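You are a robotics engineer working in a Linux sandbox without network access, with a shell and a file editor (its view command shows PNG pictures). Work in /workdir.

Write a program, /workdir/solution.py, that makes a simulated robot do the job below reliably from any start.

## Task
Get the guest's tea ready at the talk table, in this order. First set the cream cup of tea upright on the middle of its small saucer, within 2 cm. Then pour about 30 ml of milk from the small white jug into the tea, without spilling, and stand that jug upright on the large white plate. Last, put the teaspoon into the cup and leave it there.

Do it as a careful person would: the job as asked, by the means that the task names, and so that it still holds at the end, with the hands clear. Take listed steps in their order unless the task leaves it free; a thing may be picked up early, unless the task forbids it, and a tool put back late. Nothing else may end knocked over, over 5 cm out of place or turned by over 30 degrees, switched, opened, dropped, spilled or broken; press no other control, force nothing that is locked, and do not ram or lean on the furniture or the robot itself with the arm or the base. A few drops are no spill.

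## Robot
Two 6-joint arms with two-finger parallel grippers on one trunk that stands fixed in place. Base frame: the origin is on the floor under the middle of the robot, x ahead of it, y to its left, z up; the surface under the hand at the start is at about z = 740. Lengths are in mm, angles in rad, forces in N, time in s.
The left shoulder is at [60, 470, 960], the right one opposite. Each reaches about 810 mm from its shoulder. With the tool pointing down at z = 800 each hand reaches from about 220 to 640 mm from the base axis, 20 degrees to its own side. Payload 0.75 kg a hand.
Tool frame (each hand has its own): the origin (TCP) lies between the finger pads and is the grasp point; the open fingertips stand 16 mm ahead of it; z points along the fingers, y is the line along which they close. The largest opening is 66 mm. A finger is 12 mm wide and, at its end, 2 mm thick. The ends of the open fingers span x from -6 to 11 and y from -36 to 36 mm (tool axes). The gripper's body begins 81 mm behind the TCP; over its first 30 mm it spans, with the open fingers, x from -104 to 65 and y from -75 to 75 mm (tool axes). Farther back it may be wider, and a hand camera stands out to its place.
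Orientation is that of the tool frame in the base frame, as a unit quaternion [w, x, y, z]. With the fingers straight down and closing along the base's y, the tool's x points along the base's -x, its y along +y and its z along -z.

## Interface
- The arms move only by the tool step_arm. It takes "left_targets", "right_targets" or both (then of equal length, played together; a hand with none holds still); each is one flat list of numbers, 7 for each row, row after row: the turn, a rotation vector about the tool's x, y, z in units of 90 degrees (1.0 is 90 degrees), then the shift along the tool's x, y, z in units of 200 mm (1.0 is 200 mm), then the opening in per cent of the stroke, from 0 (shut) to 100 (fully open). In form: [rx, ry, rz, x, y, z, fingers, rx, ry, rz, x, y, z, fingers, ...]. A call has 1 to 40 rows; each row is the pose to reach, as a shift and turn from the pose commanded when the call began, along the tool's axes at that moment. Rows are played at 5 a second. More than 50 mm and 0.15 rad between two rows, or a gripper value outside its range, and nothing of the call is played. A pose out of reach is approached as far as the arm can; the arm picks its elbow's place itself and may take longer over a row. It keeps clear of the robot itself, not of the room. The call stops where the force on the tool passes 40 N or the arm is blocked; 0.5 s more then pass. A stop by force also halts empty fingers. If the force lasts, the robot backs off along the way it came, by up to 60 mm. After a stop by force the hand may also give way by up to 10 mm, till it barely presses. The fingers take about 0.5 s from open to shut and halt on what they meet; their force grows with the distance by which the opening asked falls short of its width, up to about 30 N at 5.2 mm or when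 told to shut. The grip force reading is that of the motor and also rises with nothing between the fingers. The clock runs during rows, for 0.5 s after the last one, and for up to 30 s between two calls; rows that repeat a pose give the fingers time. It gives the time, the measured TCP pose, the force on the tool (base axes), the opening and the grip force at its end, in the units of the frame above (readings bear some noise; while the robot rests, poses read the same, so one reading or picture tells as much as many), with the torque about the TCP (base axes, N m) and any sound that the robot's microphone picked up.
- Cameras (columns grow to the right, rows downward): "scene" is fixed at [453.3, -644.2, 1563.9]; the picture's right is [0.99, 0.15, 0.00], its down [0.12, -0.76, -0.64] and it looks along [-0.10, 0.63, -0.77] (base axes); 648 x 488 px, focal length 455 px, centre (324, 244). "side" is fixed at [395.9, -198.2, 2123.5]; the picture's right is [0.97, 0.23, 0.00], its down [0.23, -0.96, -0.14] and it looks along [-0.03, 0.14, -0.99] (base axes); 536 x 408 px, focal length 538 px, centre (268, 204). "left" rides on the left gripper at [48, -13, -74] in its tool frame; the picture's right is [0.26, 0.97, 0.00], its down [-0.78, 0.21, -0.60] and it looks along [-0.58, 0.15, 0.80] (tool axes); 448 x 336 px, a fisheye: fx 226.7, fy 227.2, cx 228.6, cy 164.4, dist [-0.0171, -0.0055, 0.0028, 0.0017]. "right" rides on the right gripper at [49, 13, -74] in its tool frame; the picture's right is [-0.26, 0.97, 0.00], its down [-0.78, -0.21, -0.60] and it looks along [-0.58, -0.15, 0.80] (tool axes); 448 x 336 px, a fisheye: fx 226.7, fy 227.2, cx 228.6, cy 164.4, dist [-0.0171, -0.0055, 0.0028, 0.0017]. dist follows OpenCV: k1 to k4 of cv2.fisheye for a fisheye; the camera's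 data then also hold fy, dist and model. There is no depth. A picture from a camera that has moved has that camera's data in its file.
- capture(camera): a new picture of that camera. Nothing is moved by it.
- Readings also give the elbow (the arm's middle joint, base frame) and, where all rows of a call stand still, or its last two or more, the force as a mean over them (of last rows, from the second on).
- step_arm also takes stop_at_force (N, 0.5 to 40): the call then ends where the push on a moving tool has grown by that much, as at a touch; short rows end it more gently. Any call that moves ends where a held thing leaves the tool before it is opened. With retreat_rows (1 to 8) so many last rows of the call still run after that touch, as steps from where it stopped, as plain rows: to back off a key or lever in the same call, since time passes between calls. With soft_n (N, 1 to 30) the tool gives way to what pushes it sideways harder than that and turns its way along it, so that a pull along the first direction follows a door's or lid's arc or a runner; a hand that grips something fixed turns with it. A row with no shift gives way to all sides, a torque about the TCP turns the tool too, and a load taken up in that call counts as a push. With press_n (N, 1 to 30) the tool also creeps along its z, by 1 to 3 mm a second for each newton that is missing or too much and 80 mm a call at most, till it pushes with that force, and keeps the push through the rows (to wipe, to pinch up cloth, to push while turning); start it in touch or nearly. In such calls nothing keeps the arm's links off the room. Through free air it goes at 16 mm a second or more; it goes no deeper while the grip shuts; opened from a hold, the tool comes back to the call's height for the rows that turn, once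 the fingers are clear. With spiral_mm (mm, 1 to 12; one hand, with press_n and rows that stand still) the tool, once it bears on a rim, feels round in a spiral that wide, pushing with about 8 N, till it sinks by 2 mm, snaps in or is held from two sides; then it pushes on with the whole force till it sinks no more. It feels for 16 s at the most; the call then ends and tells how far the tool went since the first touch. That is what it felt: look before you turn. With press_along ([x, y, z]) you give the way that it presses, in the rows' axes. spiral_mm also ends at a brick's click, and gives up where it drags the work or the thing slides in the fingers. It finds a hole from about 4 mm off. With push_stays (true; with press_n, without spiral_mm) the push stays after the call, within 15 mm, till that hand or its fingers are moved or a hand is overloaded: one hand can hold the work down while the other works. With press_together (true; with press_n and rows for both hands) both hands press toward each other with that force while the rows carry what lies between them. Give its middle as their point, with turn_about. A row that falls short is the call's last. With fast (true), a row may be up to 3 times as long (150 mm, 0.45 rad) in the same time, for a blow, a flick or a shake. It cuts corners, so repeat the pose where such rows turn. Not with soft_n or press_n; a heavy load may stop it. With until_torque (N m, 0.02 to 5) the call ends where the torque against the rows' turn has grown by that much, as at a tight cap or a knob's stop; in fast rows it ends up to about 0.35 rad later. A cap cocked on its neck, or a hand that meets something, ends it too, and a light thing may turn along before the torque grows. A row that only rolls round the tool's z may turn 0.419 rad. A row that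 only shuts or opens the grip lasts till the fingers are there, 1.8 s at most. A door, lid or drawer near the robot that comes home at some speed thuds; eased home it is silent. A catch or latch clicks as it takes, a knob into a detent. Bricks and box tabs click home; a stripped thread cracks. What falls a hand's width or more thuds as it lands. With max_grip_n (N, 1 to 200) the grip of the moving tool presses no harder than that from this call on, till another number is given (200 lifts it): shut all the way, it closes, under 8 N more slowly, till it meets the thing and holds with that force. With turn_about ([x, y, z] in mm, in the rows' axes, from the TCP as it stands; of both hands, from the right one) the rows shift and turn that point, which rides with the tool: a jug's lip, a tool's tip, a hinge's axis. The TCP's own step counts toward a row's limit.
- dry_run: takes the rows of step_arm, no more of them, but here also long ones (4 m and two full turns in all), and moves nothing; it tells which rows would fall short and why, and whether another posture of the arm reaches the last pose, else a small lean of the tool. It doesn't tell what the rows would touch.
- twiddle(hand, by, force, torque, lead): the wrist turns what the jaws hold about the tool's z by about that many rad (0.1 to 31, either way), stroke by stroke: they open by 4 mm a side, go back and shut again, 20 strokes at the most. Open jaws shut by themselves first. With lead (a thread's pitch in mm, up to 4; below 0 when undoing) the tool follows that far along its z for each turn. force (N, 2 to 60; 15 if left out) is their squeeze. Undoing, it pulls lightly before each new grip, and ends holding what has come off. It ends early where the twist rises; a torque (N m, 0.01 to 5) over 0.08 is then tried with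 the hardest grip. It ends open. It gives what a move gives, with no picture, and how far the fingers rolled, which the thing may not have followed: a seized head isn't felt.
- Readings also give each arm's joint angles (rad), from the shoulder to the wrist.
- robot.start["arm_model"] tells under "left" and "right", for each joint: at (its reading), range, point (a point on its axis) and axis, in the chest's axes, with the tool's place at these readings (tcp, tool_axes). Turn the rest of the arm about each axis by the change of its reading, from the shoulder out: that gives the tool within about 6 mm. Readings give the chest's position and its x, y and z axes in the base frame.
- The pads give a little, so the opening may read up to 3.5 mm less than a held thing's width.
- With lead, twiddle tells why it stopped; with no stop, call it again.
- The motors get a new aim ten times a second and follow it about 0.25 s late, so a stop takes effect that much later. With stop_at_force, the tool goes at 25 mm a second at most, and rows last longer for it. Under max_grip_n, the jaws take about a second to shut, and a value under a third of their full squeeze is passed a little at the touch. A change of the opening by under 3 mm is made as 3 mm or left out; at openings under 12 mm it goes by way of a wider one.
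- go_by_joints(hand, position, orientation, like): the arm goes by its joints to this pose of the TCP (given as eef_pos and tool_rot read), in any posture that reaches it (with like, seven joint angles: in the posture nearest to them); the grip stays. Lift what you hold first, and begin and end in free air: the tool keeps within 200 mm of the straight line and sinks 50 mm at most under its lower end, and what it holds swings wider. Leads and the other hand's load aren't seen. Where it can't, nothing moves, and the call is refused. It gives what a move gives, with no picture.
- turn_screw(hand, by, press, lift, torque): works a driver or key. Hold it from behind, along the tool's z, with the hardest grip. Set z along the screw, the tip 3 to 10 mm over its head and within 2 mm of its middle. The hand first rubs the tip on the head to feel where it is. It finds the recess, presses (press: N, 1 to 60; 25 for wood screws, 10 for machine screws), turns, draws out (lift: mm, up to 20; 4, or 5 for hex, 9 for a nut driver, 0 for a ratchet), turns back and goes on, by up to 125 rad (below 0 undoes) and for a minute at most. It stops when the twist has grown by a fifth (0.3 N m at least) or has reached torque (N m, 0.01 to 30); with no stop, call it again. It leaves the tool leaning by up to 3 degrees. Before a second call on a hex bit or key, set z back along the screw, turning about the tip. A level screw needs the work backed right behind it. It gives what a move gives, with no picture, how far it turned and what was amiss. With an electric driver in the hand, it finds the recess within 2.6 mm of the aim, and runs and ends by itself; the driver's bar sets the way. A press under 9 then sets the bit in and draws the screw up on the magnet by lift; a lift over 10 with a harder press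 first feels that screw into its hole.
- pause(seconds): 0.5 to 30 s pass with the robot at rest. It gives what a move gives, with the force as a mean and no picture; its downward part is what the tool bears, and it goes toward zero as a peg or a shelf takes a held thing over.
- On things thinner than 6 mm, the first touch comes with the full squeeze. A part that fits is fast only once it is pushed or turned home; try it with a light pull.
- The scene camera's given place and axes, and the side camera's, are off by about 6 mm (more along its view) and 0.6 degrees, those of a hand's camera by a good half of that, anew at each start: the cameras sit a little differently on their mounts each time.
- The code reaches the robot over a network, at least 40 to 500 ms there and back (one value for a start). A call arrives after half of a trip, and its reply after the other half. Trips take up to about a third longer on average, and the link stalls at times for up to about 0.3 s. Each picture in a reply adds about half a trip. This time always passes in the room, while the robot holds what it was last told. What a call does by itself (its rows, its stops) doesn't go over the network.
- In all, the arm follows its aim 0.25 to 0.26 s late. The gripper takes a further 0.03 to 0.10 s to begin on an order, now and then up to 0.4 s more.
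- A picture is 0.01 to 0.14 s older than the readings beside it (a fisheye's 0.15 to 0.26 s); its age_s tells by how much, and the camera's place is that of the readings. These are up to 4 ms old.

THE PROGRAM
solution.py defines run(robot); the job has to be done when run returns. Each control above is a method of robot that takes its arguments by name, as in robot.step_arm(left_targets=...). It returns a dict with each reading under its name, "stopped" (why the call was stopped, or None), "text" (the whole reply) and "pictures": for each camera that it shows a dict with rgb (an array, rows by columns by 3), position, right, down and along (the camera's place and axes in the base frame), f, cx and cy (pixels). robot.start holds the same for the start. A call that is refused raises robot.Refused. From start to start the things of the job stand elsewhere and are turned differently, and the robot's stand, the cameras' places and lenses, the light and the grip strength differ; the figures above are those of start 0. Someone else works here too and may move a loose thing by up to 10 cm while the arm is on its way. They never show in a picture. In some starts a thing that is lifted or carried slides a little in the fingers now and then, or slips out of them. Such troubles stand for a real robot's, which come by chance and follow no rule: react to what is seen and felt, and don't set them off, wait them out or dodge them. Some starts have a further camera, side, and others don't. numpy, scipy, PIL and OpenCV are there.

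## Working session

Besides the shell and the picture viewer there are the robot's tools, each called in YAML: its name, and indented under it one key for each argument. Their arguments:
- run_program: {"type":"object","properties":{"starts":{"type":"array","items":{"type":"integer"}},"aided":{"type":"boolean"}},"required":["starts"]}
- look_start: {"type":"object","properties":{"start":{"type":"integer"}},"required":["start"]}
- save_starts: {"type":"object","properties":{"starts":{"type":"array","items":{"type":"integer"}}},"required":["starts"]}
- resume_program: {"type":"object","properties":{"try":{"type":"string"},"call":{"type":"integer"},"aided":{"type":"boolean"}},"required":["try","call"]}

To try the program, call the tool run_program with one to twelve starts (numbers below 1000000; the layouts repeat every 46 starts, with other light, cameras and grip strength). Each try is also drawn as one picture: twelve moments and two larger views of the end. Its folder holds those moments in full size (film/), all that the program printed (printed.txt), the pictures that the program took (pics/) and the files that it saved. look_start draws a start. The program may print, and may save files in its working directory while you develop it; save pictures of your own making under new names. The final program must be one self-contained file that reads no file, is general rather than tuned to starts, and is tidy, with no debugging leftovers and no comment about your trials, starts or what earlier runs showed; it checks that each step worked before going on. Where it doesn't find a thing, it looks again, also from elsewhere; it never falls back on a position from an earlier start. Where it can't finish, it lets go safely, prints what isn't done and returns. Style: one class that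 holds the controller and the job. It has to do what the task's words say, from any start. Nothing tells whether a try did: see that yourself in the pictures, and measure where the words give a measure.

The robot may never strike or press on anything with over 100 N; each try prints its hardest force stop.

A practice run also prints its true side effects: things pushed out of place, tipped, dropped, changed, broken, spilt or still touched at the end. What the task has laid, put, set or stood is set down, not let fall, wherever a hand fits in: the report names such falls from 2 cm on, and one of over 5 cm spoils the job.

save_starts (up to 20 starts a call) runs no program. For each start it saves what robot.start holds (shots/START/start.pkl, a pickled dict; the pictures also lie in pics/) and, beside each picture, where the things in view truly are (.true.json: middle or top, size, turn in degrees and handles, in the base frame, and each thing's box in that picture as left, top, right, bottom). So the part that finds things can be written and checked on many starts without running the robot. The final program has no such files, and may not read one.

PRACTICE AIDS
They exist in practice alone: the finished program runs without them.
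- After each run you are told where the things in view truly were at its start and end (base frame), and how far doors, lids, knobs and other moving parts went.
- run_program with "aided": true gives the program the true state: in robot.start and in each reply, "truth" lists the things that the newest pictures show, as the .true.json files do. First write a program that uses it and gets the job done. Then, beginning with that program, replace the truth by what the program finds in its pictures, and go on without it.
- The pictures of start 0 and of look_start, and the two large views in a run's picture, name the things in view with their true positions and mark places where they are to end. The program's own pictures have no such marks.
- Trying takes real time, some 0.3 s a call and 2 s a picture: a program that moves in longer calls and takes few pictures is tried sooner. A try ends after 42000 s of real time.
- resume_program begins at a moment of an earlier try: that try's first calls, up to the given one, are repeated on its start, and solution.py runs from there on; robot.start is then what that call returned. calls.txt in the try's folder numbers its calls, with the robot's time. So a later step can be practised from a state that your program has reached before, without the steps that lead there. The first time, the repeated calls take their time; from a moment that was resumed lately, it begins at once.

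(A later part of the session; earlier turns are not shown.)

```bash
cd /workdir; cat src/f_motion.py src/g_plan.py
```

```text
    # ------------------------------------------------------------ moving

    def cloud(self, hand, path):
        """Points on the arm, its fingers and its load at each posture."""
        front = [apply(self.value[name], skin(self.shapes[name])) for name in self.held_by(hand)]
        front += finger_parts(6 if front else self.width(hand), 14)
        parts = arm_parts(hand, path) + [apply(tool_pose(hand, path), np.vstack(front))]
        return np.concatenate(parts, -2)

    def clearance(self, hand, path, width=None, touching=()):
        """Least gap around the arm and its load at each posture.

        The load, or else the fingers, may meet the things named in touching, and the table.
        """
        T, held = tool_pose(hand, path), self.held_by(hand)
        parts = [np.concatenate(arm_parts(hand, path), -2),
                 apply(T, np.vstack(finger_parts(width or self.width(hand), 14)))]
        parts += [apply(T @ self.value[name], skin(self.shapes[name])) for name in held]
        gap = gap_to_room(np.concatenate(parts[:1] if touching else parts, -2)).min(-1)
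        for name in set(self.known()) - set(held):
            points = np.concatenate(parts[:-1] if name in touching else parts, -2)
            place, wary = self.where(name), 12 if name == "glass" else 0
            near = norm(points - place[:3, 3]).min(-1) < 220
            gap[near] = np.minimum(gap[near],
                                   gap_to(self.shapes[name], place, points[near]).min(-1) - wary)
        return gap

    def send(self, hand, commands):
        """Play the commanded poses; an arm that stalls under a load is spared from then on."""
        arm = self.arms[hand]
        for part in np.split(commands, range(40, len(commands), 40)):
            steps = inverse(arm.command) @ part
            rows = np.c_[rot_vector(steps[:, :3, :3]) / (90 * DEG), steps[:, :3, 3] / 200,
                         np.full(len(steps), arm.grip)]
            before = self.read_joints(hand)
            self.views.clear()
            try:
                self.reading = self.robot.step_arm(**{f"{hand}_targets": rows.ravel().tolist()})
            except self.robot.Refused as refusal:
                raise Hitch(f"the {hand} arm refused a move: {refusal}") from refusal
            self.fade_play(hand, self.read_joints(hand) - before)
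            arm.command = part[-1]
            if self.reading["stopped"]:
                arm.command, moment = self.read_pose(hand), shoulder_moment(self.joints(hand), arm.load)
                if moment > MOMENT_EASY and self.width(hand) > 2:
                    arm.strength = min(arm.strength, moment - 1)
                raise Hitch(f"the {hand} arm stopped: {self.reading['stopped']}")

    def drive(self, hand, postures, learn=True):
        """Run through true postures, five a second, leading each joint by its known lag."""
        arm, at = self.arms[hand], self.read_joints(hand)
        commands, moved = [solve_arm(hand, arm.command)], np.zeros(6, bool)
        for goal in postures - self.joint_error(hand):
            step = goal - at
            moves = np.abs(step) > 0.0012
            arm.way = np.where(moves, np.sign(step), arm.way)
            at, moved = np.where(moves, goal, at), moved | moves
            if stretched(goal, arm.load) and arm.way[1] * arm.way[2] < 0:
                idle = 1 if 2 * abs(step[1]) < abs(step[2]) else 2
                arm.way[idle], moved[idle] = -0.5 * np.sign(arm.way[idle]), True
            shares = lag_shares(arm.way)
            lag = (shares * (joint_lags(goal, arm.load) + arm.lag)).sum(0)
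            command = np.where(moved, goal - lag, commands[-1])
            count = int(stride(hand, np.array([commands[-1], command]))[0] / 40) + 1
            commands += list(np.linspace(commands[-1], command, count + 1)[1:])
        self.send(hand, tool_pose(hand, np.array(commands[1:] + 3 * commands[-1:])))
        if learn:
            missed = (shares == 1) * moved * (self.read_joints(hand) - goal)
            arm.lag = np.clip(arm.lag + 0.8 * missed, -1.2 * DEG, 1.2 * DEG)

    def settle(self, hand, T, within):
        """Take out the remaining error, sparing joints that would have to turn back."""
        weight = spread(1 / DEG ** 2, 1)
        for _ in range(4):
            here, axes, points = arm_frames(hand, self.joints(hand))
            miss = twist_between(here, T) * weight
            if norm(miss) < within:
                break
            effect = (np.c_[axes, np.cross(axes, here[:3, 3] - points)] * weight).T
            options = []
            for used in np.stack(grid(*[[0, 1]] * 6), 1):
                part = effect * used
                step = np.linalg.solve(part.T @ part + 400 * np.eye(6), part.T @ miss)
                scatter = np.where(step * self.arms[hand].way < 0, REVERSAL_SCATTER, 0.25) * used
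                options.append((norm(miss - effect @ step) ** 2 + scatter @ scatter, step))
            step = min(options, key=lambda option: option[0])[1]
            if not step.any():
                break
            for leg in stairs(hand, self.joints(hand) + [0 * step, step], self.arms[hand].load):
                self.drive(hand, leg[1:])

    def relax(self, hand):
        """Command no more than bears the arm's weight, so that it does not creep on at rest."""
        arm, q = self.arms[hand], self.read_joints(hand)
        arm.way = BALANCED
        command = q - (lag_shares(arm.way) * joint_lags(q, arm.load)).sum(0)
        self.send(hand, tool_pose(hand, np.linspace(solve_arm(hand, arm.command), command, 3)[1:]))

    def follow(self, hand, path, pace=35, within=3.0):
        """Follow a joint path at up to pace mm a row; within None ends it against something."""
        load = self.arms[hand].load
        if path_margin(path, load) < min(-0.07, joint_margin(self.joints(hand), load) - 0.02):
            raise Hitch(f"the way is out of the {hand} arm's reach")
        for leg in stairs(hand, path, load):
            run = np.r_[0, np.cumsum(stride(hand, leg) + 1e-6)]
            heaving = (shoulder_moment(leg[1:], load) > MOMENT_EASY) & (np.diff(leg[:, 1]) < 0)
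            rows = int(1.57 * run[-1] / (min(pace, 7) if heaving.any() else pace)) + 2
            calls = rows // 34 + 1
            for call in range(calls):
                along = (call + eased(-(-rows // calls))[1:]) * run[-1] / calls
                self.drive(hand, resampled(leg, run, along), learn=within is not None)
        if within is not None:
            self.settle(hand, tool_pose(hand, path[-1]), within)
            if self.held_by(hand):
                self.relax(hand)

    def straight(self, hand, T, **options):
        self.follow(hand, solve_arm(hand, blend(self.where(hand), T)), **options)

    def route(self, hand, goal):
        """A joint path to the goal posture whose gap to everything widens away from both ends."""
        def gaps(path):
            apart = other.query(self.cloud(hand, path)[:, ::2], distance_upper_bound=80)[0]
            return np.minimum(self.clearance(hand, path), apart.min(1) - 25)

        def exits(q):
            """Clear ways out of a posture: up, or first round and away from the other arm."""
            for swing, rise in zip(*grid([0, 0.3], [0, 50, 100, 160, 230])):
                turned = q - swing * np.eye(6)[0]
                path = np.vstack([np.linspace(q, turned, 6 if swing else 0), rising(hand, turned, rise)])
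                gap = gaps(path)
                if gap.min() >= min(12, gap[0] - 2):
                    yield Record(path=path, gap=gap, length=rise + 500 * swing)

        other = cKDTree(self.cloud(other_than(hand), self.joints(other_than(hand))))
        best, least = None, np.inf
        for out, back in sorted(product(exits(self.joints(hand)), exits(goal)),
                                key=lambda ends: ends[0].length + ends[1].length):
            middle = np.linspace(out.path[-1], back.path[-1], 30)
            path = np.vstack([out.path, middle, back.path[::-1]])
            gap = np.r_[out.gap, gaps(middle), back.gap[::-1]]
            run = np.r_[0, np.cumsum(norm(np.diff(tool_pose(hand, path)[:, :3, 3], axis=0)))]
            wanted = np.minimum(gap[0] + 0.4 * run, gap[-1] + 0.4 * (run[-1] - run)) - 3
            short = np.maximum(np.minimum(wanted, 40) - gap, 0).max()
            if short < least and gap.min() >= min(12, gap[0] - 2, gap[-1] - 2):
                best, least = path, short - 2
            if least < 0:
                break
        return best

    def travel(self, hand, T, within, otherwise=None):
        path = self.route(hand, solve_arm(hand, T))
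        if path is None and otherwise is None:
            raise Hitch(f"the {hand} arm has no free way")
        self.follow(hand, otherwise if path is None else path, within=within)

    def carry_route(self, name, start, goal):
        """A clear joint path for a held thing, which rises only where something is in its way."""
        hand, grasp, load = self.holder(name), inverse(self.value[name]), GRASPS[name].mass
        ends = solve_arm(hand, np.array([start, goal]) @ grasp)
        needed = min(12, self.clearance(hand, ends, 12).min() - 2)
        easy, share = min(0.04, joint_margin(ends, load).min()) - 0.02, np.linspace(0, 1, 31)
        edge = min(CLEAR_AREA[0][0], start[0, 3], goal[0, 3]) - 5
        hump = 6 * np.minimum(share, 1 - share)
        bow = np.outer(np.sin(np.pi * share), level(heading((goal - start)[:3, 3]) + np.pi / 2))
        turn = heading((goal @ inverse(start))[:3, 0])
        for spin in (turn, turn - np.copysign(2 * np.pi, turn)):
            direct = blend(start, pose(rot_z(-spin) @ goal[:3, :3], goal[:3, 3]), len(share))
            direct[:, :3, :3] = rot_z(spin * share) @ direct[:, :3, :3]
            ramps = (0.5 * norm((goal - start)[:3, 3]) + 20 * abs(spin)) * abs(share - share[:, None])
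            low = np.maximum(start[2, 3] - ramps[0], goal[2, 3] - ramps[-1]).clip(TABLE + LIFT)
            direct[:, 2, 3], floors = np.minimum(direct[:, 2, 3], low), {}
            for height, aside in DETOURS:
                floor = np.minimum(floors.get(aside, LIFT + 0 * share), height)
                rise = np.clip(TABLE + (floor - ramps).max(1) - direct[:, 2, 3], 0, height * hump)
                places = lifted(shifted(direct, aside * bow), rise)
                path = solve_arm(hand, places @ grasp)
                blocked = (joint_margin(path, load) < easy) | (places[:, 0, 3] < edge)
                if not blocked.any():
                    blocked = self.clearance(hand, path, 12) < needed
                if not blocked.any() and np.abs(np.diff(path, axis=0)).max() < 0.5:
                    return Record(path=path, risk=max(height - 50, 0) * (name in HANDLED))
                floors[aside] = np.where(blocked, np.inf, floor)
        return None

    def set_grip(self, hand, width):
        arm = self.arms[hand]
        arm.grip = float(np.clip(width / 0.66, 0, 100))
        self.send(hand, np.array([arm.command] * 3))

    def withdraw(self, hand):
        """Draw the empty fingers up from whatever they are at, and open them."""
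        if self.width(hand) < 55:
            self.follow(hand, rising(hand, self.joints(hand), 55), pace=9, within=10)
            self.set_grip(hand, 66)

    def park(self, hand):
        way_back, self.arms[hand].way_back = self.arms[hand].way_back, None
        self.withdraw(hand)
        if norm(twist_between(self.where(hand), parked(hand))) > 60:
            self.travel(hand, parked(hand), 25, way_back)

    # ------------------------------------------------------------ planning

    def ranked(self, costs):
        """Indices by rising cost; after each setback, other options get a chance."""
        return np.argsort(costs + self.random.uniform(0, 0.01 + 0.06 * self.setbacks, len(costs)))

    def viewpoints(self, hand, target, distances, elevation, others, marks):
        """Postures that show the target past the other arm's postures, the best first.

        Of the marks, given from the target with x along the view, most must be in sight.
        """
        mount = self.value[f"{hand} camera"]
        azimuth, dip, roll, far = grid(np.arange(36) * 10 * DEG,
                                       elevation + np.array([-22, -18, -13, -7, 0, 8, 16]) * DEG,
                                       np.arange(8) * 45 * DEG, distances)
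        sight, ray = pointing(azimuth, dip) @ rot_z(roll), unit(mount[:3, 2] + UP)
        R = sight @ rot(unit(np.cross(ray, UP)) * np.arccos(ray[2]))
        eyes = target - far[:, None] * sight[:, :, 2]
        q = solve_arm(hand, pose(R, eyes - R @ mount[:3, 3]))
        cost = (far / 60 + 4 * np.abs(dip - elevation) + 0.3 * np.abs(np.sin(roll))
                + 0.2 * np.abs(np.nan_to_num(q) - self.joints(hand)).sum(1) + stretched(q, 0.1))
        order = np.argsort(cost)
        obstacles = cKDTree(self.cloud(other_than(hand), others).reshape(-1, 3))
        for i in order[joint_margin(q[order]) > 0.02]:
            rays = np.linspace(apply(pose(rot_z(azimuth[i]), target), marks), eyes[i], 21)
            aside = obstacles.query(rays, distance_upper_bound=30)[0]
            shown = (aside > np.clip(0.09 * norm(rays - rays[0]), 8, 25)).all(0).mean()
            if shown > 0.6 and self.clearance(hand, q[[i]])[0] > 20:
                apart = obstacles.query(self.cloud(hand, q[i]), distance_upper_bound=70)[0].min()
                if apart > 38:
                    yield Record(posture=q[i], risk=max(far[i] - 250, 0) / 3
                                 + 40 * max(0.85 - shown, 0) + max(60 - apart, 0) / 2)

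    def tea_viewpoints(self, watcher, pour):
        far_wall = TEA_RADIUS * level(np.linspace(-36, 36, 9) * DEG) + (TEA_LEVEL - 76) * UP
        found = self.viewpoints(watcher, self.where("cup")[:3, 3] + 80 * UP,
                                [170, 205, 250, 300, 360, 430], 43 * DEG,
                                pour[POUR_TILTS > DRY_TILT - DEG], far_wall)
        return sorted(islice(found, 12), key=lambda viewpoint: viewpoint.risk)

    def go_to_any(self, hand, viewpoints):
        for viewpoint in islice(viewpoints, 12):
            path = self.route(hand, viewpoint.posture)
            if path is not None:
                self.follow(hand, path, within=12)
                self.arms[hand].way_back = path[::-1]
                return True
        return False

    def vantage(self, hand, target, elevation):
        return self.go_to_any(hand, self.viewpoints(hand, target, [260, 320, 400, 480], elevation,
                                                    self.joints(other_than(hand)), [0 * UP]))

    def steps_of(self, goal, hand=None):
        """The goal's options in place.

        A pour leaves the watching hand room, spares a far arm and clears the cup's handle.
        """
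        target = self.where(goal.on)
        place = target[:3, 3]
        if not goal.watched:
            return shifted(goal.steps, place)
        side = heading(goal.steps[:, -1, :3, 3]) - heading(shoulder(other_than(hand)) - place)
        steps, home = goal.steps[np.abs(wrap(side)) > 15 * DEG], (shoulder(hand) - place) * [1, 1, 0]
        across = steps[..., :3, 1]
        nearer = np.interp(norm(home), [630, 680], [0, 14]) * (across @ unit(home))
        off_handle = np.abs(wrap(heading(steps[..., :3, 3]) - heading(target[:3, 0])))
        higher = np.interp(off_handle, [22 * DEG, 42 * DEG], [12, 0])
        return lifted(shifted(steps, place + across * nearer[..., None]), higher)

    def way_to(self, name, start, goal, margin=-0.04, gap=2):
        """The easiest of the goal's options for a held thing: the path there, and its steps."""
        def way(i):
            views = self.tea_viewpoints(other_than(hand), q[i]) if goal.watched else [Record(risk=0)]
            route = views and self.carry_route(name, start, steps[i, 0])
            if not route:
                return None
            strain = shoulder_moment(np.vstack([route.path, q[i]]), load).max() - self.arms[hand].strength
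            return Record(path=route.path, steps=steps[i], goal=goal,
                          risk=route.risk + views[0].risk + 150 * max(strain, 0) ** 2)

        hand, grasp, load = self.holder(name), inverse(self.value[name]), GRASPS[name].mass
        steps = self.steps_of(goal, hand)
        q, ease = solve_arm(hand, steps @ grasp), reach_of(hand, steps, [grasp], load)[0]
        effort = np.abs(np.nan_to_num(q[:, 0] - solve_arm(hand, start @ grasp))).sum(1)
        return safest((way(i) for i in self.ranked(0.04 * effort - np.minimum(ease, 0.3))
                       if ease[i] > margin
                       and self.clearance(hand, q[i], 12, goal.touching).min() > gap), 6)

    def plan(self, name, *goals):
        """A hand and a grasp that take the standing thing through each goal in turn."""
        def tried(plan):
            with self.supposing(name, inverse(plan.hanging), plan.hand):
                start, plan.risk = descent[1], 0
                for goal in goals:
                    way = self.way_to(name, start, goal, spare, 7 - self.dead_ends)
                    if not way:
                        return None
                    start, plan.risk = way.steps[0], plan.risk + way.risk
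            return plan

        family, descent = GRASPS[name], lifted(self.where(name), [HOVER, LIFT, 0])
        plans, costs, spare = [], [], 0.04 - 0.02 * self.dead_ends
        for hand in HANDS:
            ease = reach_of(hand, descent[None], family.poses, family.mass)[:, 0]
            for goal in goals:
                reach = reach_of(hand, self.steps_of(goal, hand), family.hanging[ease > 0], family.mass)
                ease[ease > 0] = np.minimum(ease[ease > 0], reach.max(1) - spare)
            for i in np.flatnonzero(ease > 0):
                plans.append(Record(hand=hand, grasp=family.poses[i], hanging=family.hanging[i]))
                costs.append(family.costs[i] - min(ease[i], 0.3))
        return safest((tried(plan) for plan in map(plans.__getitem__, self.ranked(costs))
                       if self.clearance(plan.hand, solve_arm(plan.hand, descent @ plan.grasp),
                                         family.opening, [name]).min() > 8), 30)

    def bare_table(self, name):
        """The goal of standing the thing anywhere on the free middle of the table."""
        gaps = np.min([gap_to(self.shapes[other], self.where(other), FREE_SPOTS + 15 * UP)
                       for other in self.known() if other != name], 0)
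        spots = FREE_SPOTS[gaps > min(norm(skin(self.shapes[name])[:, :2]).max() + 15, gaps.max() - 1)]
        return goal_at(None, np.concatenate([shifted(ON_TABLE.steps, spot) for spot in spots]),
                       ON_TABLE.touching)

    def relay(self, name, goal):
        """The way, or else the plan, to a stop on the table from where a new grasp reaches the goal."""
        def ease(hand, steps):
            """How easily one grasp serves both each stop and these steps."""
            able = reach_of(hand, steps, family.hanging, family.mass).max(1, keepdims=True)
            return np.minimum(reach_of(hand, stops, family.poses[able[:, 0] > 0], family.mass),
                              able[able[:, 0] > 0]).max(0, initial=-1)

        def tried(i):
            stop = goal_at(None, stops[[i]], ON_TABLE.touching)
            with self.supposing(name, stops[i, -1]):
                onward = self.plan(name, goal)
            there = onward and (self.way_to(name, here, stop) if holder else self.plan(name, stop))
            if there:
                there.risk += onward.risk
            return there

        family, holder, here = GRASPS[name], self.holder(name), self.where(name)
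        stops = self.bare_table(name).steps
        arriving = ([reach_of(holder, stops, [inverse(self.value[name])], family.mass)[0]]
                    if holder else [ease(hand, here[None, None]) for hand in HANDS])
        leaving = [ease(hand, self.steps_of(goal, hand)) for hand in HANDS]
        both = np.minimum(np.minimum(np.max(arriving, 0), np.max(leaving, 0)), 0.25)
        order = self.ranked(norm(stops[:, -1, :3, 3] - here[:3, 3]) / 5000 - both)
        return safest(map(tried, order[both[order] > 0][::3]), 12)

    def or_relay(self, name, goal, direct, picks):
        """The direct way or plan, unless one by way of a stop is safer; each pick raises the bar."""
        worth = RELAY_RISK * (1 + picks)
        if not direct or direct.risk > worth:
            relay = self.relay(name, goal)
            if relay and (not direct or relay.risk + worth < direct.risk):
                return relay
        if not direct:
            self.dead_ends = min(self.dead_ends + 1, 3)
            raise Hitch(f"no hand can take the {name} to the {goal.on}")
        return direct
```

```bash
cd /workdir; cat src/h_job.py; cat dev/harness.py
```

```text
    # ------------------------------------------------------------ taking and setting down

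    def gripping(self, name):
        low, high = GRASPS[name].widths
        return low <= self.width(self.holder(name)) <= high

    def firm(self, name):
        """Whether a held vessel has neither swung nor slid far in the fingers."""
        if name not in HANDLED:
            return True
        grips = self.value[name], self.arms[self.holder(name)].taken
        now, at_first = [apply(inverse(grip), PAD)[2] for grip in grips]
        return (tilt_of(inverse(grips[1]) @ grips[0]) < SWING_HIGH
                and now < min(at_first + SLIDE_HIGH, GRASPS[name].brink))

    def check_hold(self, name, *witnesses):
        """Look at a held thing, so that its place in the fingers is known again."""
        witnesses = witnesses if name in HANDLED else ()
        views = [self.look(camera) for camera in (self.holder(name), *witnesses)]
        if not self.gripping(name):
            raise Hitch(f"the {name} left the fingers")
        if any(view.match.get(name, 1) < FOUND for view in views[1:]):
            self.track_held(name, views)

    def pick(self, name, plan):
        hand, planned = plan.hand, self.where(name)

        def above(height):
            return lifted(self.where(name), height) @ plan.grasp

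        self.park(other_than(hand))
        self.travel(hand, above(HOVER), within=6)
        for height, pace in ((APPROACH, 10), (0, 6)):
            if not self.confirm(name, hand, *self.fixed) or self.moved(name, planned) > NEAR:
                raise Hitch(f"the {name} is not where it was seen")
            if height:
                self.set_grip(hand, GRASPS[name].opening)
            self.straight(hand, above(height), pace=pace, within=1.5)
        self.look(hand)
        self.settle(hand, above(0), 2.0)
        self.set_grip(hand, 0)
        self.arms[hand].taken = inverse(self.where(hand)) @ self.where(name)
        self.assume(name, self.arms[hand].taken, spread(1, 1), hand)
        if not self.gripping(name):
            raise Hitch(f"the fingers missed the {name}")
        self.arms[hand].load = GRASPS[name].mass
        self.straight(hand, lifted(self.where(hand), LIFT), pace=6, within=6)
        self.check_hold(name, *self.fixed)

    def move_held(self, name, place, **options):
        self.straight(self.holder(name), place @ inverse(self.value[name]), **options)

    def carry(self, name, way):
        """Follow the way leg by leg; False where the thing shifts in the fingers before the last."""
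        hand, grip = self.holder(name), self.value[name]
        run = np.r_[0, np.cumsum(stride(hand, way.path) + 1e-6)]
        for leg in pairwise(np.linspace(0, run[-1], int(run[-1] / 150) + 2)):
            if leg[0] and (not self.firm(name) or norm((self.value[name] - grip)[:3, 3]) > 10):
                return False
            self.follow(hand, resampled(way.path, run, np.linspace(*leg, 16)), pace=14, within=12)
            self.check_hold(name, *self.fixed)
        return True

    def let_go(self, name, place, deviation):
        """Open the fingers and draw them back from a thing that now rests near place."""
        hand = self.holder(name)
        self.assume(name, place, deviation)
        self.arms[hand].load = 0.0
        self.set_grip(hand, GRASPS[name].opening)
        self.withdraw(hand)

    def upright(self, name, z):
        T = self.where(name)
        return pose(rot_z(heading(T[:3, 0])), [*T[:2, 3], z])

    def set_down(self, name, place):
        """Lower a held thing till it stands; one that hangs badly is left to right itself."""
        hand = self.holder(name)
        if self.firm(name) and self.where(name)[2, 3] > place[2, 3] + 8:
            self.move_held(name, lifted(place, 8), pace=6, within=2.5)
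            self.check_hold(name)
        for depth in (1.5, 4, 7):
            pinch = apply(inverse(self.value[name]), PAD)
            drop = apply(place, pinch) - apply(self.where(name), pinch) - depth * UP
            self.straight(hand, shifted(self.where(hand), drop), pace=4, within=None)
            self.check_hold(name)
            if self.where(name)[2, 3] < place[2, 3] + 2.5:
                break
        self.let_go(name, self.upright(name, place[2, 3]), spread([1, 1, 5], [4, 4, 1]))
        self.look(hand)
        self.park(hand)

    def free_below(self, name):
        """Whether a held vessel can go straight down to the table."""
        hand = self.holder(name)
        down = solve_arm(hand, lifted(self.where(hand), [TABLE - self.where(name)[2, 3]]))
        return name in HANDLED and self.clearance(hand, down, 12, ON_TABLE.touching)[0] > 2

    def put_aside(self, name):
        """Stand a held thing on the table right below, or else on the nearest free patch."""
        here, below = self.where(name), self.upright(name, TABLE)
        if self.free_below(name):
            return self.set_down(name, below)
        far, azimuth = grid([20, 40, 65, 90, 120, 160, 210], np.arange(12) * 30 * DEG)
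        around = shifted(below, far[:, None] * level(azimuth))
        for place in around[(np.clip(around[:, :2, 3], *CLEAR_AREA) == around[:, :2, 3]).all(1)]:
            steps = lifted(place, [np.clip(here[2, 3] - TABLE, 10, APPROACH), 0])
            way = self.way_to(name, here, goal_at(None, steps[None], ON_TABLE.touching))
            if way:
                self.follow(self.holder(name), way.path, pace=10, within=12)
                return self.set_down(name, place)
        raise Hitch(f"there is no room to put the {name} down")

    def bring(self, name, goal, *later):
        """Get the thing to the goal's first step, if need be by way of stops on the table."""
        self.seek(goal.on)
        picks = 0
        for _ in range(16):
            if self.holder(name) and not self.firm(name):
                self.put_aside(name)
            if not self.holder(name):
                self.seek(goal.on)
                self.seek(name)
                plans = [self.plan(name, goal, *later), later and self.plan(name, goal)]
                self.pick(name, self.or_relay(name, goal, safest(plans, 2), picks))
                picks += 1
                continue
            self.look_around()
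            aim = self.where(goal.on)[:3, 3]
            way = self.or_relay(name, goal, self.way_to(name, self.where(name), goal), picks)
            if not self.carry(name, way):
                continue
            if way.goal is not goal:
                self.set_down(name, way.steps[-1])
                continue
            self.seek(goal.on, self.holder(name))
            shift = self.where(goal.on)[:3, 3] - aim
            if norm(shift) < NEAR:
                return shifted(way.steps, shift)
        raise Hitch(f"the {name} did not get to the {goal.on}")

    # ------------------------------------------------------------ the job

    def seated(self, name):
        off = norm((self.where(name) - self.where(SEATS[name].on))[:2, 3])
        return not self.holder(name) and off < OFF_SEAT[name]

    def seat(self, name):
        """Stand the cup on the middle of the saucer, or the jug on the plate."""
        goal = SEATS[name]
        if name not in self.value or goal.on not in self.value or not self.seated(name):
            self.set_down(name, self.bring(name, goal)[-1])
        self.seek(name)
        self.seek(goal.on)
        if not self.seated(name):
            raise Hitch(f"the {name} is off its {goal.on}")

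    def tea_level(self, view, eye):
        """Height of the tea where it meets the far wall, seen from eye in the cup's frame."""
        z = np.arange((self.tea_before or TEA_LEVEL - 2) - 3.5, 62, 0.1)
        around = heading(-eye[:3, 3]) + np.linspace(-54, 54, 55) * DEG
        wall = (TEA_RADIUS * level(around) + z[:, None, None] * UP).reshape(-1, 3)
        uv, to_jug = project(view.picture, eye, wall), inverse(self.where("jug")) @ self.where("cup")
        seen = (in_sight(view, uv) & through_mouth(wall, eye[:3, 3], 4.5)
                & ~behind(self.shapes["jug"], apply(to_jug, wall), apply(to_jug, eye[:3, 3]), 8))
        colours = sample(blur(view.rgb, 0.5), uv.reshape(len(z), -1, 2))
        seen = seen.reshape(len(z), -1)
        steps = np.ma.array(norm(colours[16:] - colours[:-16]), mask=~(seen[16:] & seen[:-16]))
        change = np.ma.median(steps, 1).filled(0) * (steps.count(1) > 10)
        z, peak = z[8:-8], change.argmax()
        if change[peak] < 8:
            raise Hitch("the tea's level cannot be seen")
        weight = np.maximum(change - 0.6 * change[peak], 0) * (np.abs(z - z[peak]) < 2.5)
        return weight @ z / weight.sum()

    def tilt_jug(self, steps, end, pace):
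        """Tilt the jug along the pouring steps, from where it truly is."""
        hand, jug = self.holder("jug"), self.where("jug")
        share = np.clip(np.linspace(pour_tilt(jug), end, 12), 0, POUR_TILTS[-1]) / POUR_TILTS[1]
        index = np.minimum(share.astype(int), len(steps) - 2)
        poses = [nudged(steps[i], part * twist_between(steps[i], steps[i + 1]))
                 for i, part in zip(index, share - index)]
        astray = twist_between(poses[0], jug)
        poses = [nudged(T, left * astray) for T, left in zip(poses, np.linspace(1, 0, len(poses)))]
        self.follow(hand, solve_arm(hand, poses @ inverse(self.value["jug"])), pace=pace, within=9)

    def check_jug(self):
        self.check_hold("jug")
        if not self.firm("jug"):
            raise Hitch("the jug slid in the fingers")

    def pour_watched(self, steps, watcher):
        """Pour in doses; after each, the other hand's camera reads the level of the tea at rest.

        Each dose turns the hand a little beyond the last, whatever is learnt of the grip between.
        """
        def measure():
            view = self.look(watcher, after=1.5)
            eye = seen_from @ inverse(stated_pose(first.picture)) @ stated_pose(view.picture)
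            matches.append(self.match_at(view, "cup", self.where(f"{watcher} camera") @ inverse(eye)))
            if matches[-1] < max(0.6 * matches[0], 0.25):
                raise Hitch("the cup is not to be seen")
            height = self.tea_level(view, eye)
            self.tea_before = self.tea_before or height
            self.poured = (height - self.tea_before) * ML_PER_MM

        first, matches = self.look(watcher, after=1.5), []
        seen_from = inverse(self.where("cup")) @ self.where(f"{watcher} camera")
        self.shapes["cup"] = cup_shape()
        self.deepest -= 2 * DEG
        measure()
        while self.poured < MILK - 3 and self.deepest < POUR_TILTS[-1]:
            self.deepest += np.clip((MILK - 1.5 - self.poured) / ML_PER_RAD, 0.4 * DEG, 4.5 * DEG)
            self.tilt_jug(steps, self.deepest, 7)
            self.robot.pause(seconds=2)
            self.tilt_jug(steps, self.deepest - 7 * DEG, 7)
            believed = pour_tilt(self.where("jug"))
            self.check_jug()
            measure()
            self.deepest += pour_tilt(self.where("jug")) - believed

    def pour_milk(self):
        steps = self.bring("jug", POURING, SEATS["jug"])
        hand, watcher = self.holder("jug"), other_than(self.holder("jug"))
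        self.check_jug()
        try:
            self.tilt_jug(steps, DRY_TILT, 12)
            self.check_jug()
            pour = np.nan_to_num(solve_arm(hand, steps @ inverse(self.value["jug"])))
            if not self.go_to_any(watcher, self.tea_viewpoints(watcher, pour)):
                raise Hitch("no camera can watch the tea")
            self.pour_watched(steps, watcher)
        finally:
            if self.gripping("jug"):
                if pour_tilt(self.where("jug")) > DRY_TILT + 4 * DEG:
                    self.tilt_jug(steps, DRY_TILT, 12)
                self.park(watcher)
                self.tilt_jug(steps, 0, 14)
        self.check_hold("jug")
        if self.poured < MILK - 6:
            raise Unfinished(f"only {self.poured:.0f} ml of milk went into the tea")

    def add_spoon(self):
        steps = self.bring("spoon", DIPPING)
        hand = self.holder("spoon")
        self.move_held("spoon", steps[0], pace=7, within=3)
        self.move_held("spoon", steps[-1], pace=7, within=None)
        if not self.gripping("spoon"):
            raise Hitch("the spoon left the fingers")
        leaning = rot_z(heading(steps[-1, :3, 0])) @ rot_y(52 * DEG)
        tip = apply(steps[-1], SPOON_TIP) + 6 * level(heading(steps[-1, :3, 0])) - 3 * UP
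        self.let_go("spoon", pose(leaning, tip - leaning @ SPOON_TIP), spread([20, 20, 20], 8))
        seen = any(self.look(camera).match.get("spoon", 0) > MATCH for camera in (hand, *self.fixed))
        self.park(hand)
        if not seen:
            self.forget("spoon")
            raise Hitch("the spoon is not to be seen in the cup")

    def check_seats(self):
        self.look_around()
        for name, goal in SEATS.items():
            if not self.seated(name):
                raise Unfinished(f"the {name} is no longer on its {goal.on}")

    def recover(self):
        """Open a hand that has lost its thing; put down or lift clear what is still held."""
        for hand in HANDS:
            for name in self.held_by(hand):
                if not self.gripping(name):
                    self.let_go(name, self.upright(name, TABLE + 2), spread([3, 3, 12], [12, 12, 3]))
                    continue
                self.check_hold(name, *self.fixed)
                if self.free_below(name):
                    self.put_aside(name)
                elif self.firm(name) and self.clearance(hand, self.joints(hand)[None])[0] < 15:
                    self.follow(hand, rising(hand, self.joints(hand), 20), pace=6, within=10)
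            if not self.held_by(hand):
                self.park(hand)

    def attempt(self, step):
        self.dead_ends = 0
        for self.setbacks in range(7):
            try:
                if self.setbacks:
                    self.recover()
                return step()
            except Hitch as hitch:
                reason = hitch
        raise Unfinished(reason)

    def let_go_safely(self):
        self.recover()
        for name in [name for hand in HANDS for name in self.held_by(hand)]:
            self.put_aside(name)

    def run(self):
        steps = {"set the cup on its saucer": lambda: self.seat("cup"),
                 "pour 30 ml of milk into the tea": self.pour_milk,
                 "stand the jug on the plate": lambda: self.seat("jug"),
                 "put the spoon into the cup": self.add_spoon,
                 "leave all in its place": self.check_seats}
        try:
            self.attempt(self.survey)
            for words, step in list(steps.items()):
                self.attempt(step)
                del steps[words]
        except Unfinished as reason:
            with suppress(Unfinished):
                self.attempt(self.let_go_safely)
            print(f"Not done, as {reason}: {'; '.join(steps)}.")


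import pickle, time, traceback
np.set_printoptions(suppress=True,linewidth=200,precision=1)
NAMES={'cup':'tea cup','saucer':'saucer','jug':'milk jug','plate':'side plate','spoon':'teaspoon','glass':'tall glass'}
LOGF=open('trace.txt','w')
class Tap:
    def __init__(s,robot): s.robot=robot; s.start=robot.start; s.Refused=robot.Refused; s.log=[dict(call='start',args={},r=robot.start)]; s.truth={}; s.note(robot.start)
    def note(s,r):
        for t in r.get('truth') or []: s.truth[t['name']]=t
    def say(s,*a): print(len(s.log)-1,*a,file=LOGF,flush=True)
    def __getattr__(s,n):
        def call(**kw):
            r=getattr(s.robot,n)(**kw); s.log.append(dict(call=n,args=kw,r=r)); s.note(r)
            if r.get('stopped'): s.say('STOP',r['stopped'])
            if 'out of reach' in r.get('text',''): s.say('REACH')
            for l in r.get('text','').split('\n'):
                if 'sound' in l or 'heard' in l: s.say('SOUND',l[:120])
            return r
        return call
    def save(s): pickle.dump(s.log,open('log.pkl','wb'))
def keep(job,view,tag=''):
    L=job.sightings(view,job.known()); job.robot.log[-1].update(tag=tag,lines={k:l.uv for k,l in L.items()},eye=job.where(view.name+' camera'),poses={k:job.where(k) for k in job.known()+list(HANDS)})
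class Dev(TeaService):
    focus='cup'
    def say(s,*a): s.robot.say(*a)
    def tr(s,k):
        t=s.robot.truth.get(NAMES[k])
        if k not in s.value: return ''
        T=s.where(k); c=apply(T,{'cup':[13.8,0,36.5],'jug':[18,0,50],'spoon':[0,0,7]}.get(k,[0,0,10]))
        return f"{k} {c} y{heading(T[:3,0])/DEG:.0f} t{tilt_of(T)/DEG:.1f}"+(f" | d{c-t['centre']} y{t['yaw']:.0f} t{t['tilt']}" if t else '')
    def look(s,cam,after=0.5):
        if cam in s.views: return s.views[cam]
        b=s.belief(); tag=sys._getframe(1).f_code.co_name
        if tag=='<listcomp>' or tag=='<genexpr>': tag=sys._getframe(2).f_code.co_name
        v=super().look(cam,after); keep(s,v,tag); s.robot.log[-1].update(belief=b,match=dict(v.match))
        s.say(cam,tag,' '.join(f'{k[:3]}{x*100:.0f}' for k,x in v.match.items()),'|',s.tr(s.focus),f'w{s.width(cam)}' if cam in HANDS else ''); return v
    def find_in(s,views,k,*a):
        r=super().find_in(views,k,*a)
        if r: s.say('FOUND',[v.name for v in views],[round(float(v.match[k]),2) for v in views],s.tr(k))
        return r
    def forget(s,k): s.say('FORGET',s.tr(k)); super().forget(k)
    def vantage(s,*a): r=super().vantage(*a); s.say('VANTAGE',a,r); return r
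    def relay(s,k,g): s.say('RELAY',k); return super().relay(k,g)
    def carry(s,k,w): s.say('CARRY',k,w.steps[0,:3,3],f'risk{w.risk:.0f}'); return super().carry(k,w)
    def pick(s,k,p):
        s.focus=k; z=p.grasp[:3,2]; s.say('PICK',k,p.hand,f"sector{heading(apply(p.grasp,PAD))/DEG:.0f} az{heading(z)/DEG:.0f} pitch{np.arcsin(-z[2])/DEG:.0f} xz{p.grasp[2,0]:.1f} risk{p.risk:.0f}"); return super().pick(k,p)
    def tea_level(s,v,eye):
        s.robot.log[-1]['tea_eye']=eye; r=super().tea_level(v,eye); s.say(f"TEA {r:.2f} ml{(r-(s.tea_before or r))*ML_PER_MM:.1f} tilt{pour_tilt(s.where('jug'))/DEG:.1f} far{norm(eye[:3,3]-80*UP):.0f} el{np.arcsin(unit(eye[:3,3]-80*UP)[2])/DEG:.0f} t{s.reading['time_s']}"); return r
    def attempt(s,step):
        def f():
            try: return step()
            except Hitch as e: s.say('HITCH',e); print('HITCH',len(s.robot.log),e); raise
        return super().attempt(f)
import sys
def restore(tap,run,call):
    L=pickle.load(open(f'/workdir/runs/{run}/log.pkl','rb')); tap.start=L[0]['r']; j=Dev(tap)
    for i,e in enumerate(L[:call+1]):
        if 'left_eef_pos' in e['r']: j.reading=e['r']
        for h in HANDS:
            rows=e['args'].get(h+'_targets')
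            if rows:
                r=np.array(rows[-7:]); a=j.arms[h]; a.grip=r[6]; a.command=j.read_pose(h) if e['r']['stopped'] else a.command@pose(rot(r[:3]*90*DEG),r[3:6]*200)
        if 'belief' in e: j.believe(e['belief'])
    for h in HANDS: j.arms[h].load=sum(GRASPS[n].mass for n in j.held_by(h))
    j.old=L; return j
def run(robot):
    tap=Tap(robot); j=restore(tap,*RESUME) if 'RESUME' in globals() else Dev(tap); t=time.time()
    try: globals().get('experiment',Dev.run)(j); print(f'poured {j.poured:.1f} real {time.time()-t:.0f}s cpu {time.process_time():.0f}s')
    except Exception: print(traceback.format_exc()[-700:])
    finally: tap.save()
```

```bash
cd /workdir; awk 'length>100 {print FILENAME":"FNR": "length": "$0}' src/*.py; cat dev/ed.py
```

```text
src/b_vision.py:116: 101:     return np.vstack([np.c_[centres, tangents, radius * ones, slope * ones, side * ones, dark * ones]
src/b_vision.py:169: 103:     normal = unit(project(picture, camera, world + 0.2 * normals[index] @ place[:3, :3].T) - uv[index])
src/d_arm.py:68: 103:     return 9.81e-3 * (0.9 * (elbow + 1.5 * wrist + 80 * ahead) + load * (wrist + WRIST_TO_TCP * ahead))
src/d_arm.py:107: 104:     """The path in legs; a stretched arm rises by one of shoulder and elbow, then sinks by the other."""
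src/d_grips.py:9: 102: DETOURS = sorted(product([LIFT, 30, 34, 40, 50, 85, 125, 170, 220], [0, -40, 40, -90, 90, -150, 150]),
src/d_grips.py:23: 101:     return Record(poses=pose(turns, tips - turns @ PAD), hanging=pose(hanging, tips - hanging @ PAD),
src/e_estimate.py:49: 101:             self.assume(f"{name} camera", stated_pose(robot.start["pictures"][name]), spread(0.5, 5))
src/e_estimate.py:55: 104:             self.arms[hand] = Record(command=self.read_pose(hand), way=np.ones(6), lag=np.zeros((2, 6)),
src/e_estimate.py:302: 105:                 near, score = self.scan(view, name, spot[:2] - half, spot[:2] + half + 1, step, tried, z)
src/e_find.py:55: 101:                     self.find_in([view], name, (place[:2, 3] - 125, place[:2, 3] + 125), place[2, 3])
src/e_find.py:83: 102:             hand = next((hand for hand in hands if self.vantage(hand, place[:3, 3], elevation)), None)
src/f_motion.py:45: 104:                 arm.command, moment = self.read_pose(hand), shoulder_moment(self.joints(hand), arm.load)
src/f_motion.py:131: 105:                 path = np.vstack([np.linspace(q, turned, 6 if swing else 0), rising(hand, turned, rise)])
src/f_motion.py:171: 102:             ramps = (0.5 * norm((goal - start)[:3, 3]) + 20 * abs(spin)) * abs(share - share[:, None])
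src/g_plan.py:65: 101:         steps, home = goal.steps[np.abs(wrap(side)) > 15 * DEG], (shoulder(hand) - place) * [1, 1, 0]
src/g_plan.py:75: 101:             views = self.tea_viewpoints(other_than(hand), q[i]) if goal.watched else [Record(risk=0)]
src/g_plan.py:79: 106:             strain = shoulder_moment(np.vstack([route.path, q[i]]), load).max() - self.arms[hand].strength
src/g_plan.py:108: 104:                 reach = reach_of(hand, self.steps_of(goal, hand), family.hanging[ease > 0], family.mass)
src/g_plan.py:121: 103:         spots = FREE_SPOTS[gaps > min(norm(skin(self.shapes[name])[:, :2]).max() + 15, gaps.max() - 1)]
src/g_plan.py:126: 104:         """The way, or else the plan, to a stop on the table from where a new grasp reaches the goal."""
src/g_plan.py:152: 101:         """The direct way or plan, unless one by way of a stop is safer; each pick raises the bar."""
src/h_job.py:55: 101:         """Follow the way leg by leg; False where the thing shifts in the fingers before the last."""
src/h_job.py:164: 101:         uv, to_jug = project(view.picture, eye, wall), inverse(self.where("jug")) @ self.where("cup")
src/h_job.py:201: 102:             matches.append(self.match_at(view, "cup", self.where(f"{watcher} camera") @ inverse(eye)))
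src/h_job.py:254: 101:         seen = any(self.look(camera).match.get("spoon", 0) > MATCH for camera in (hand, *self.fixed))
src/h_job.py:271: 101:                     self.let_go(name, self.upright(name, TABLE + 2), spread([3, 3, 12], [12, 12, 3]))
def sub(f,a,b):
    f='/workdir/src/'+f.removesuffix('.py')+'.py'; s=open(f).read(); assert s.count(a)==1,(f,a,s.count(a)); open(f,'w').write(s.replace(a,b))
def between(f,a,b,new):
    f='/workdir/src/'+f.removesuffix('.py')+'.py'; s=open(f).read(); assert s.count(a)==1,(f,a,s.count(a)); i=s.index(a); j=s.index(b,i+1) if b else len(s); open(f,'w').write(s[:i]+new+s[j:])
```

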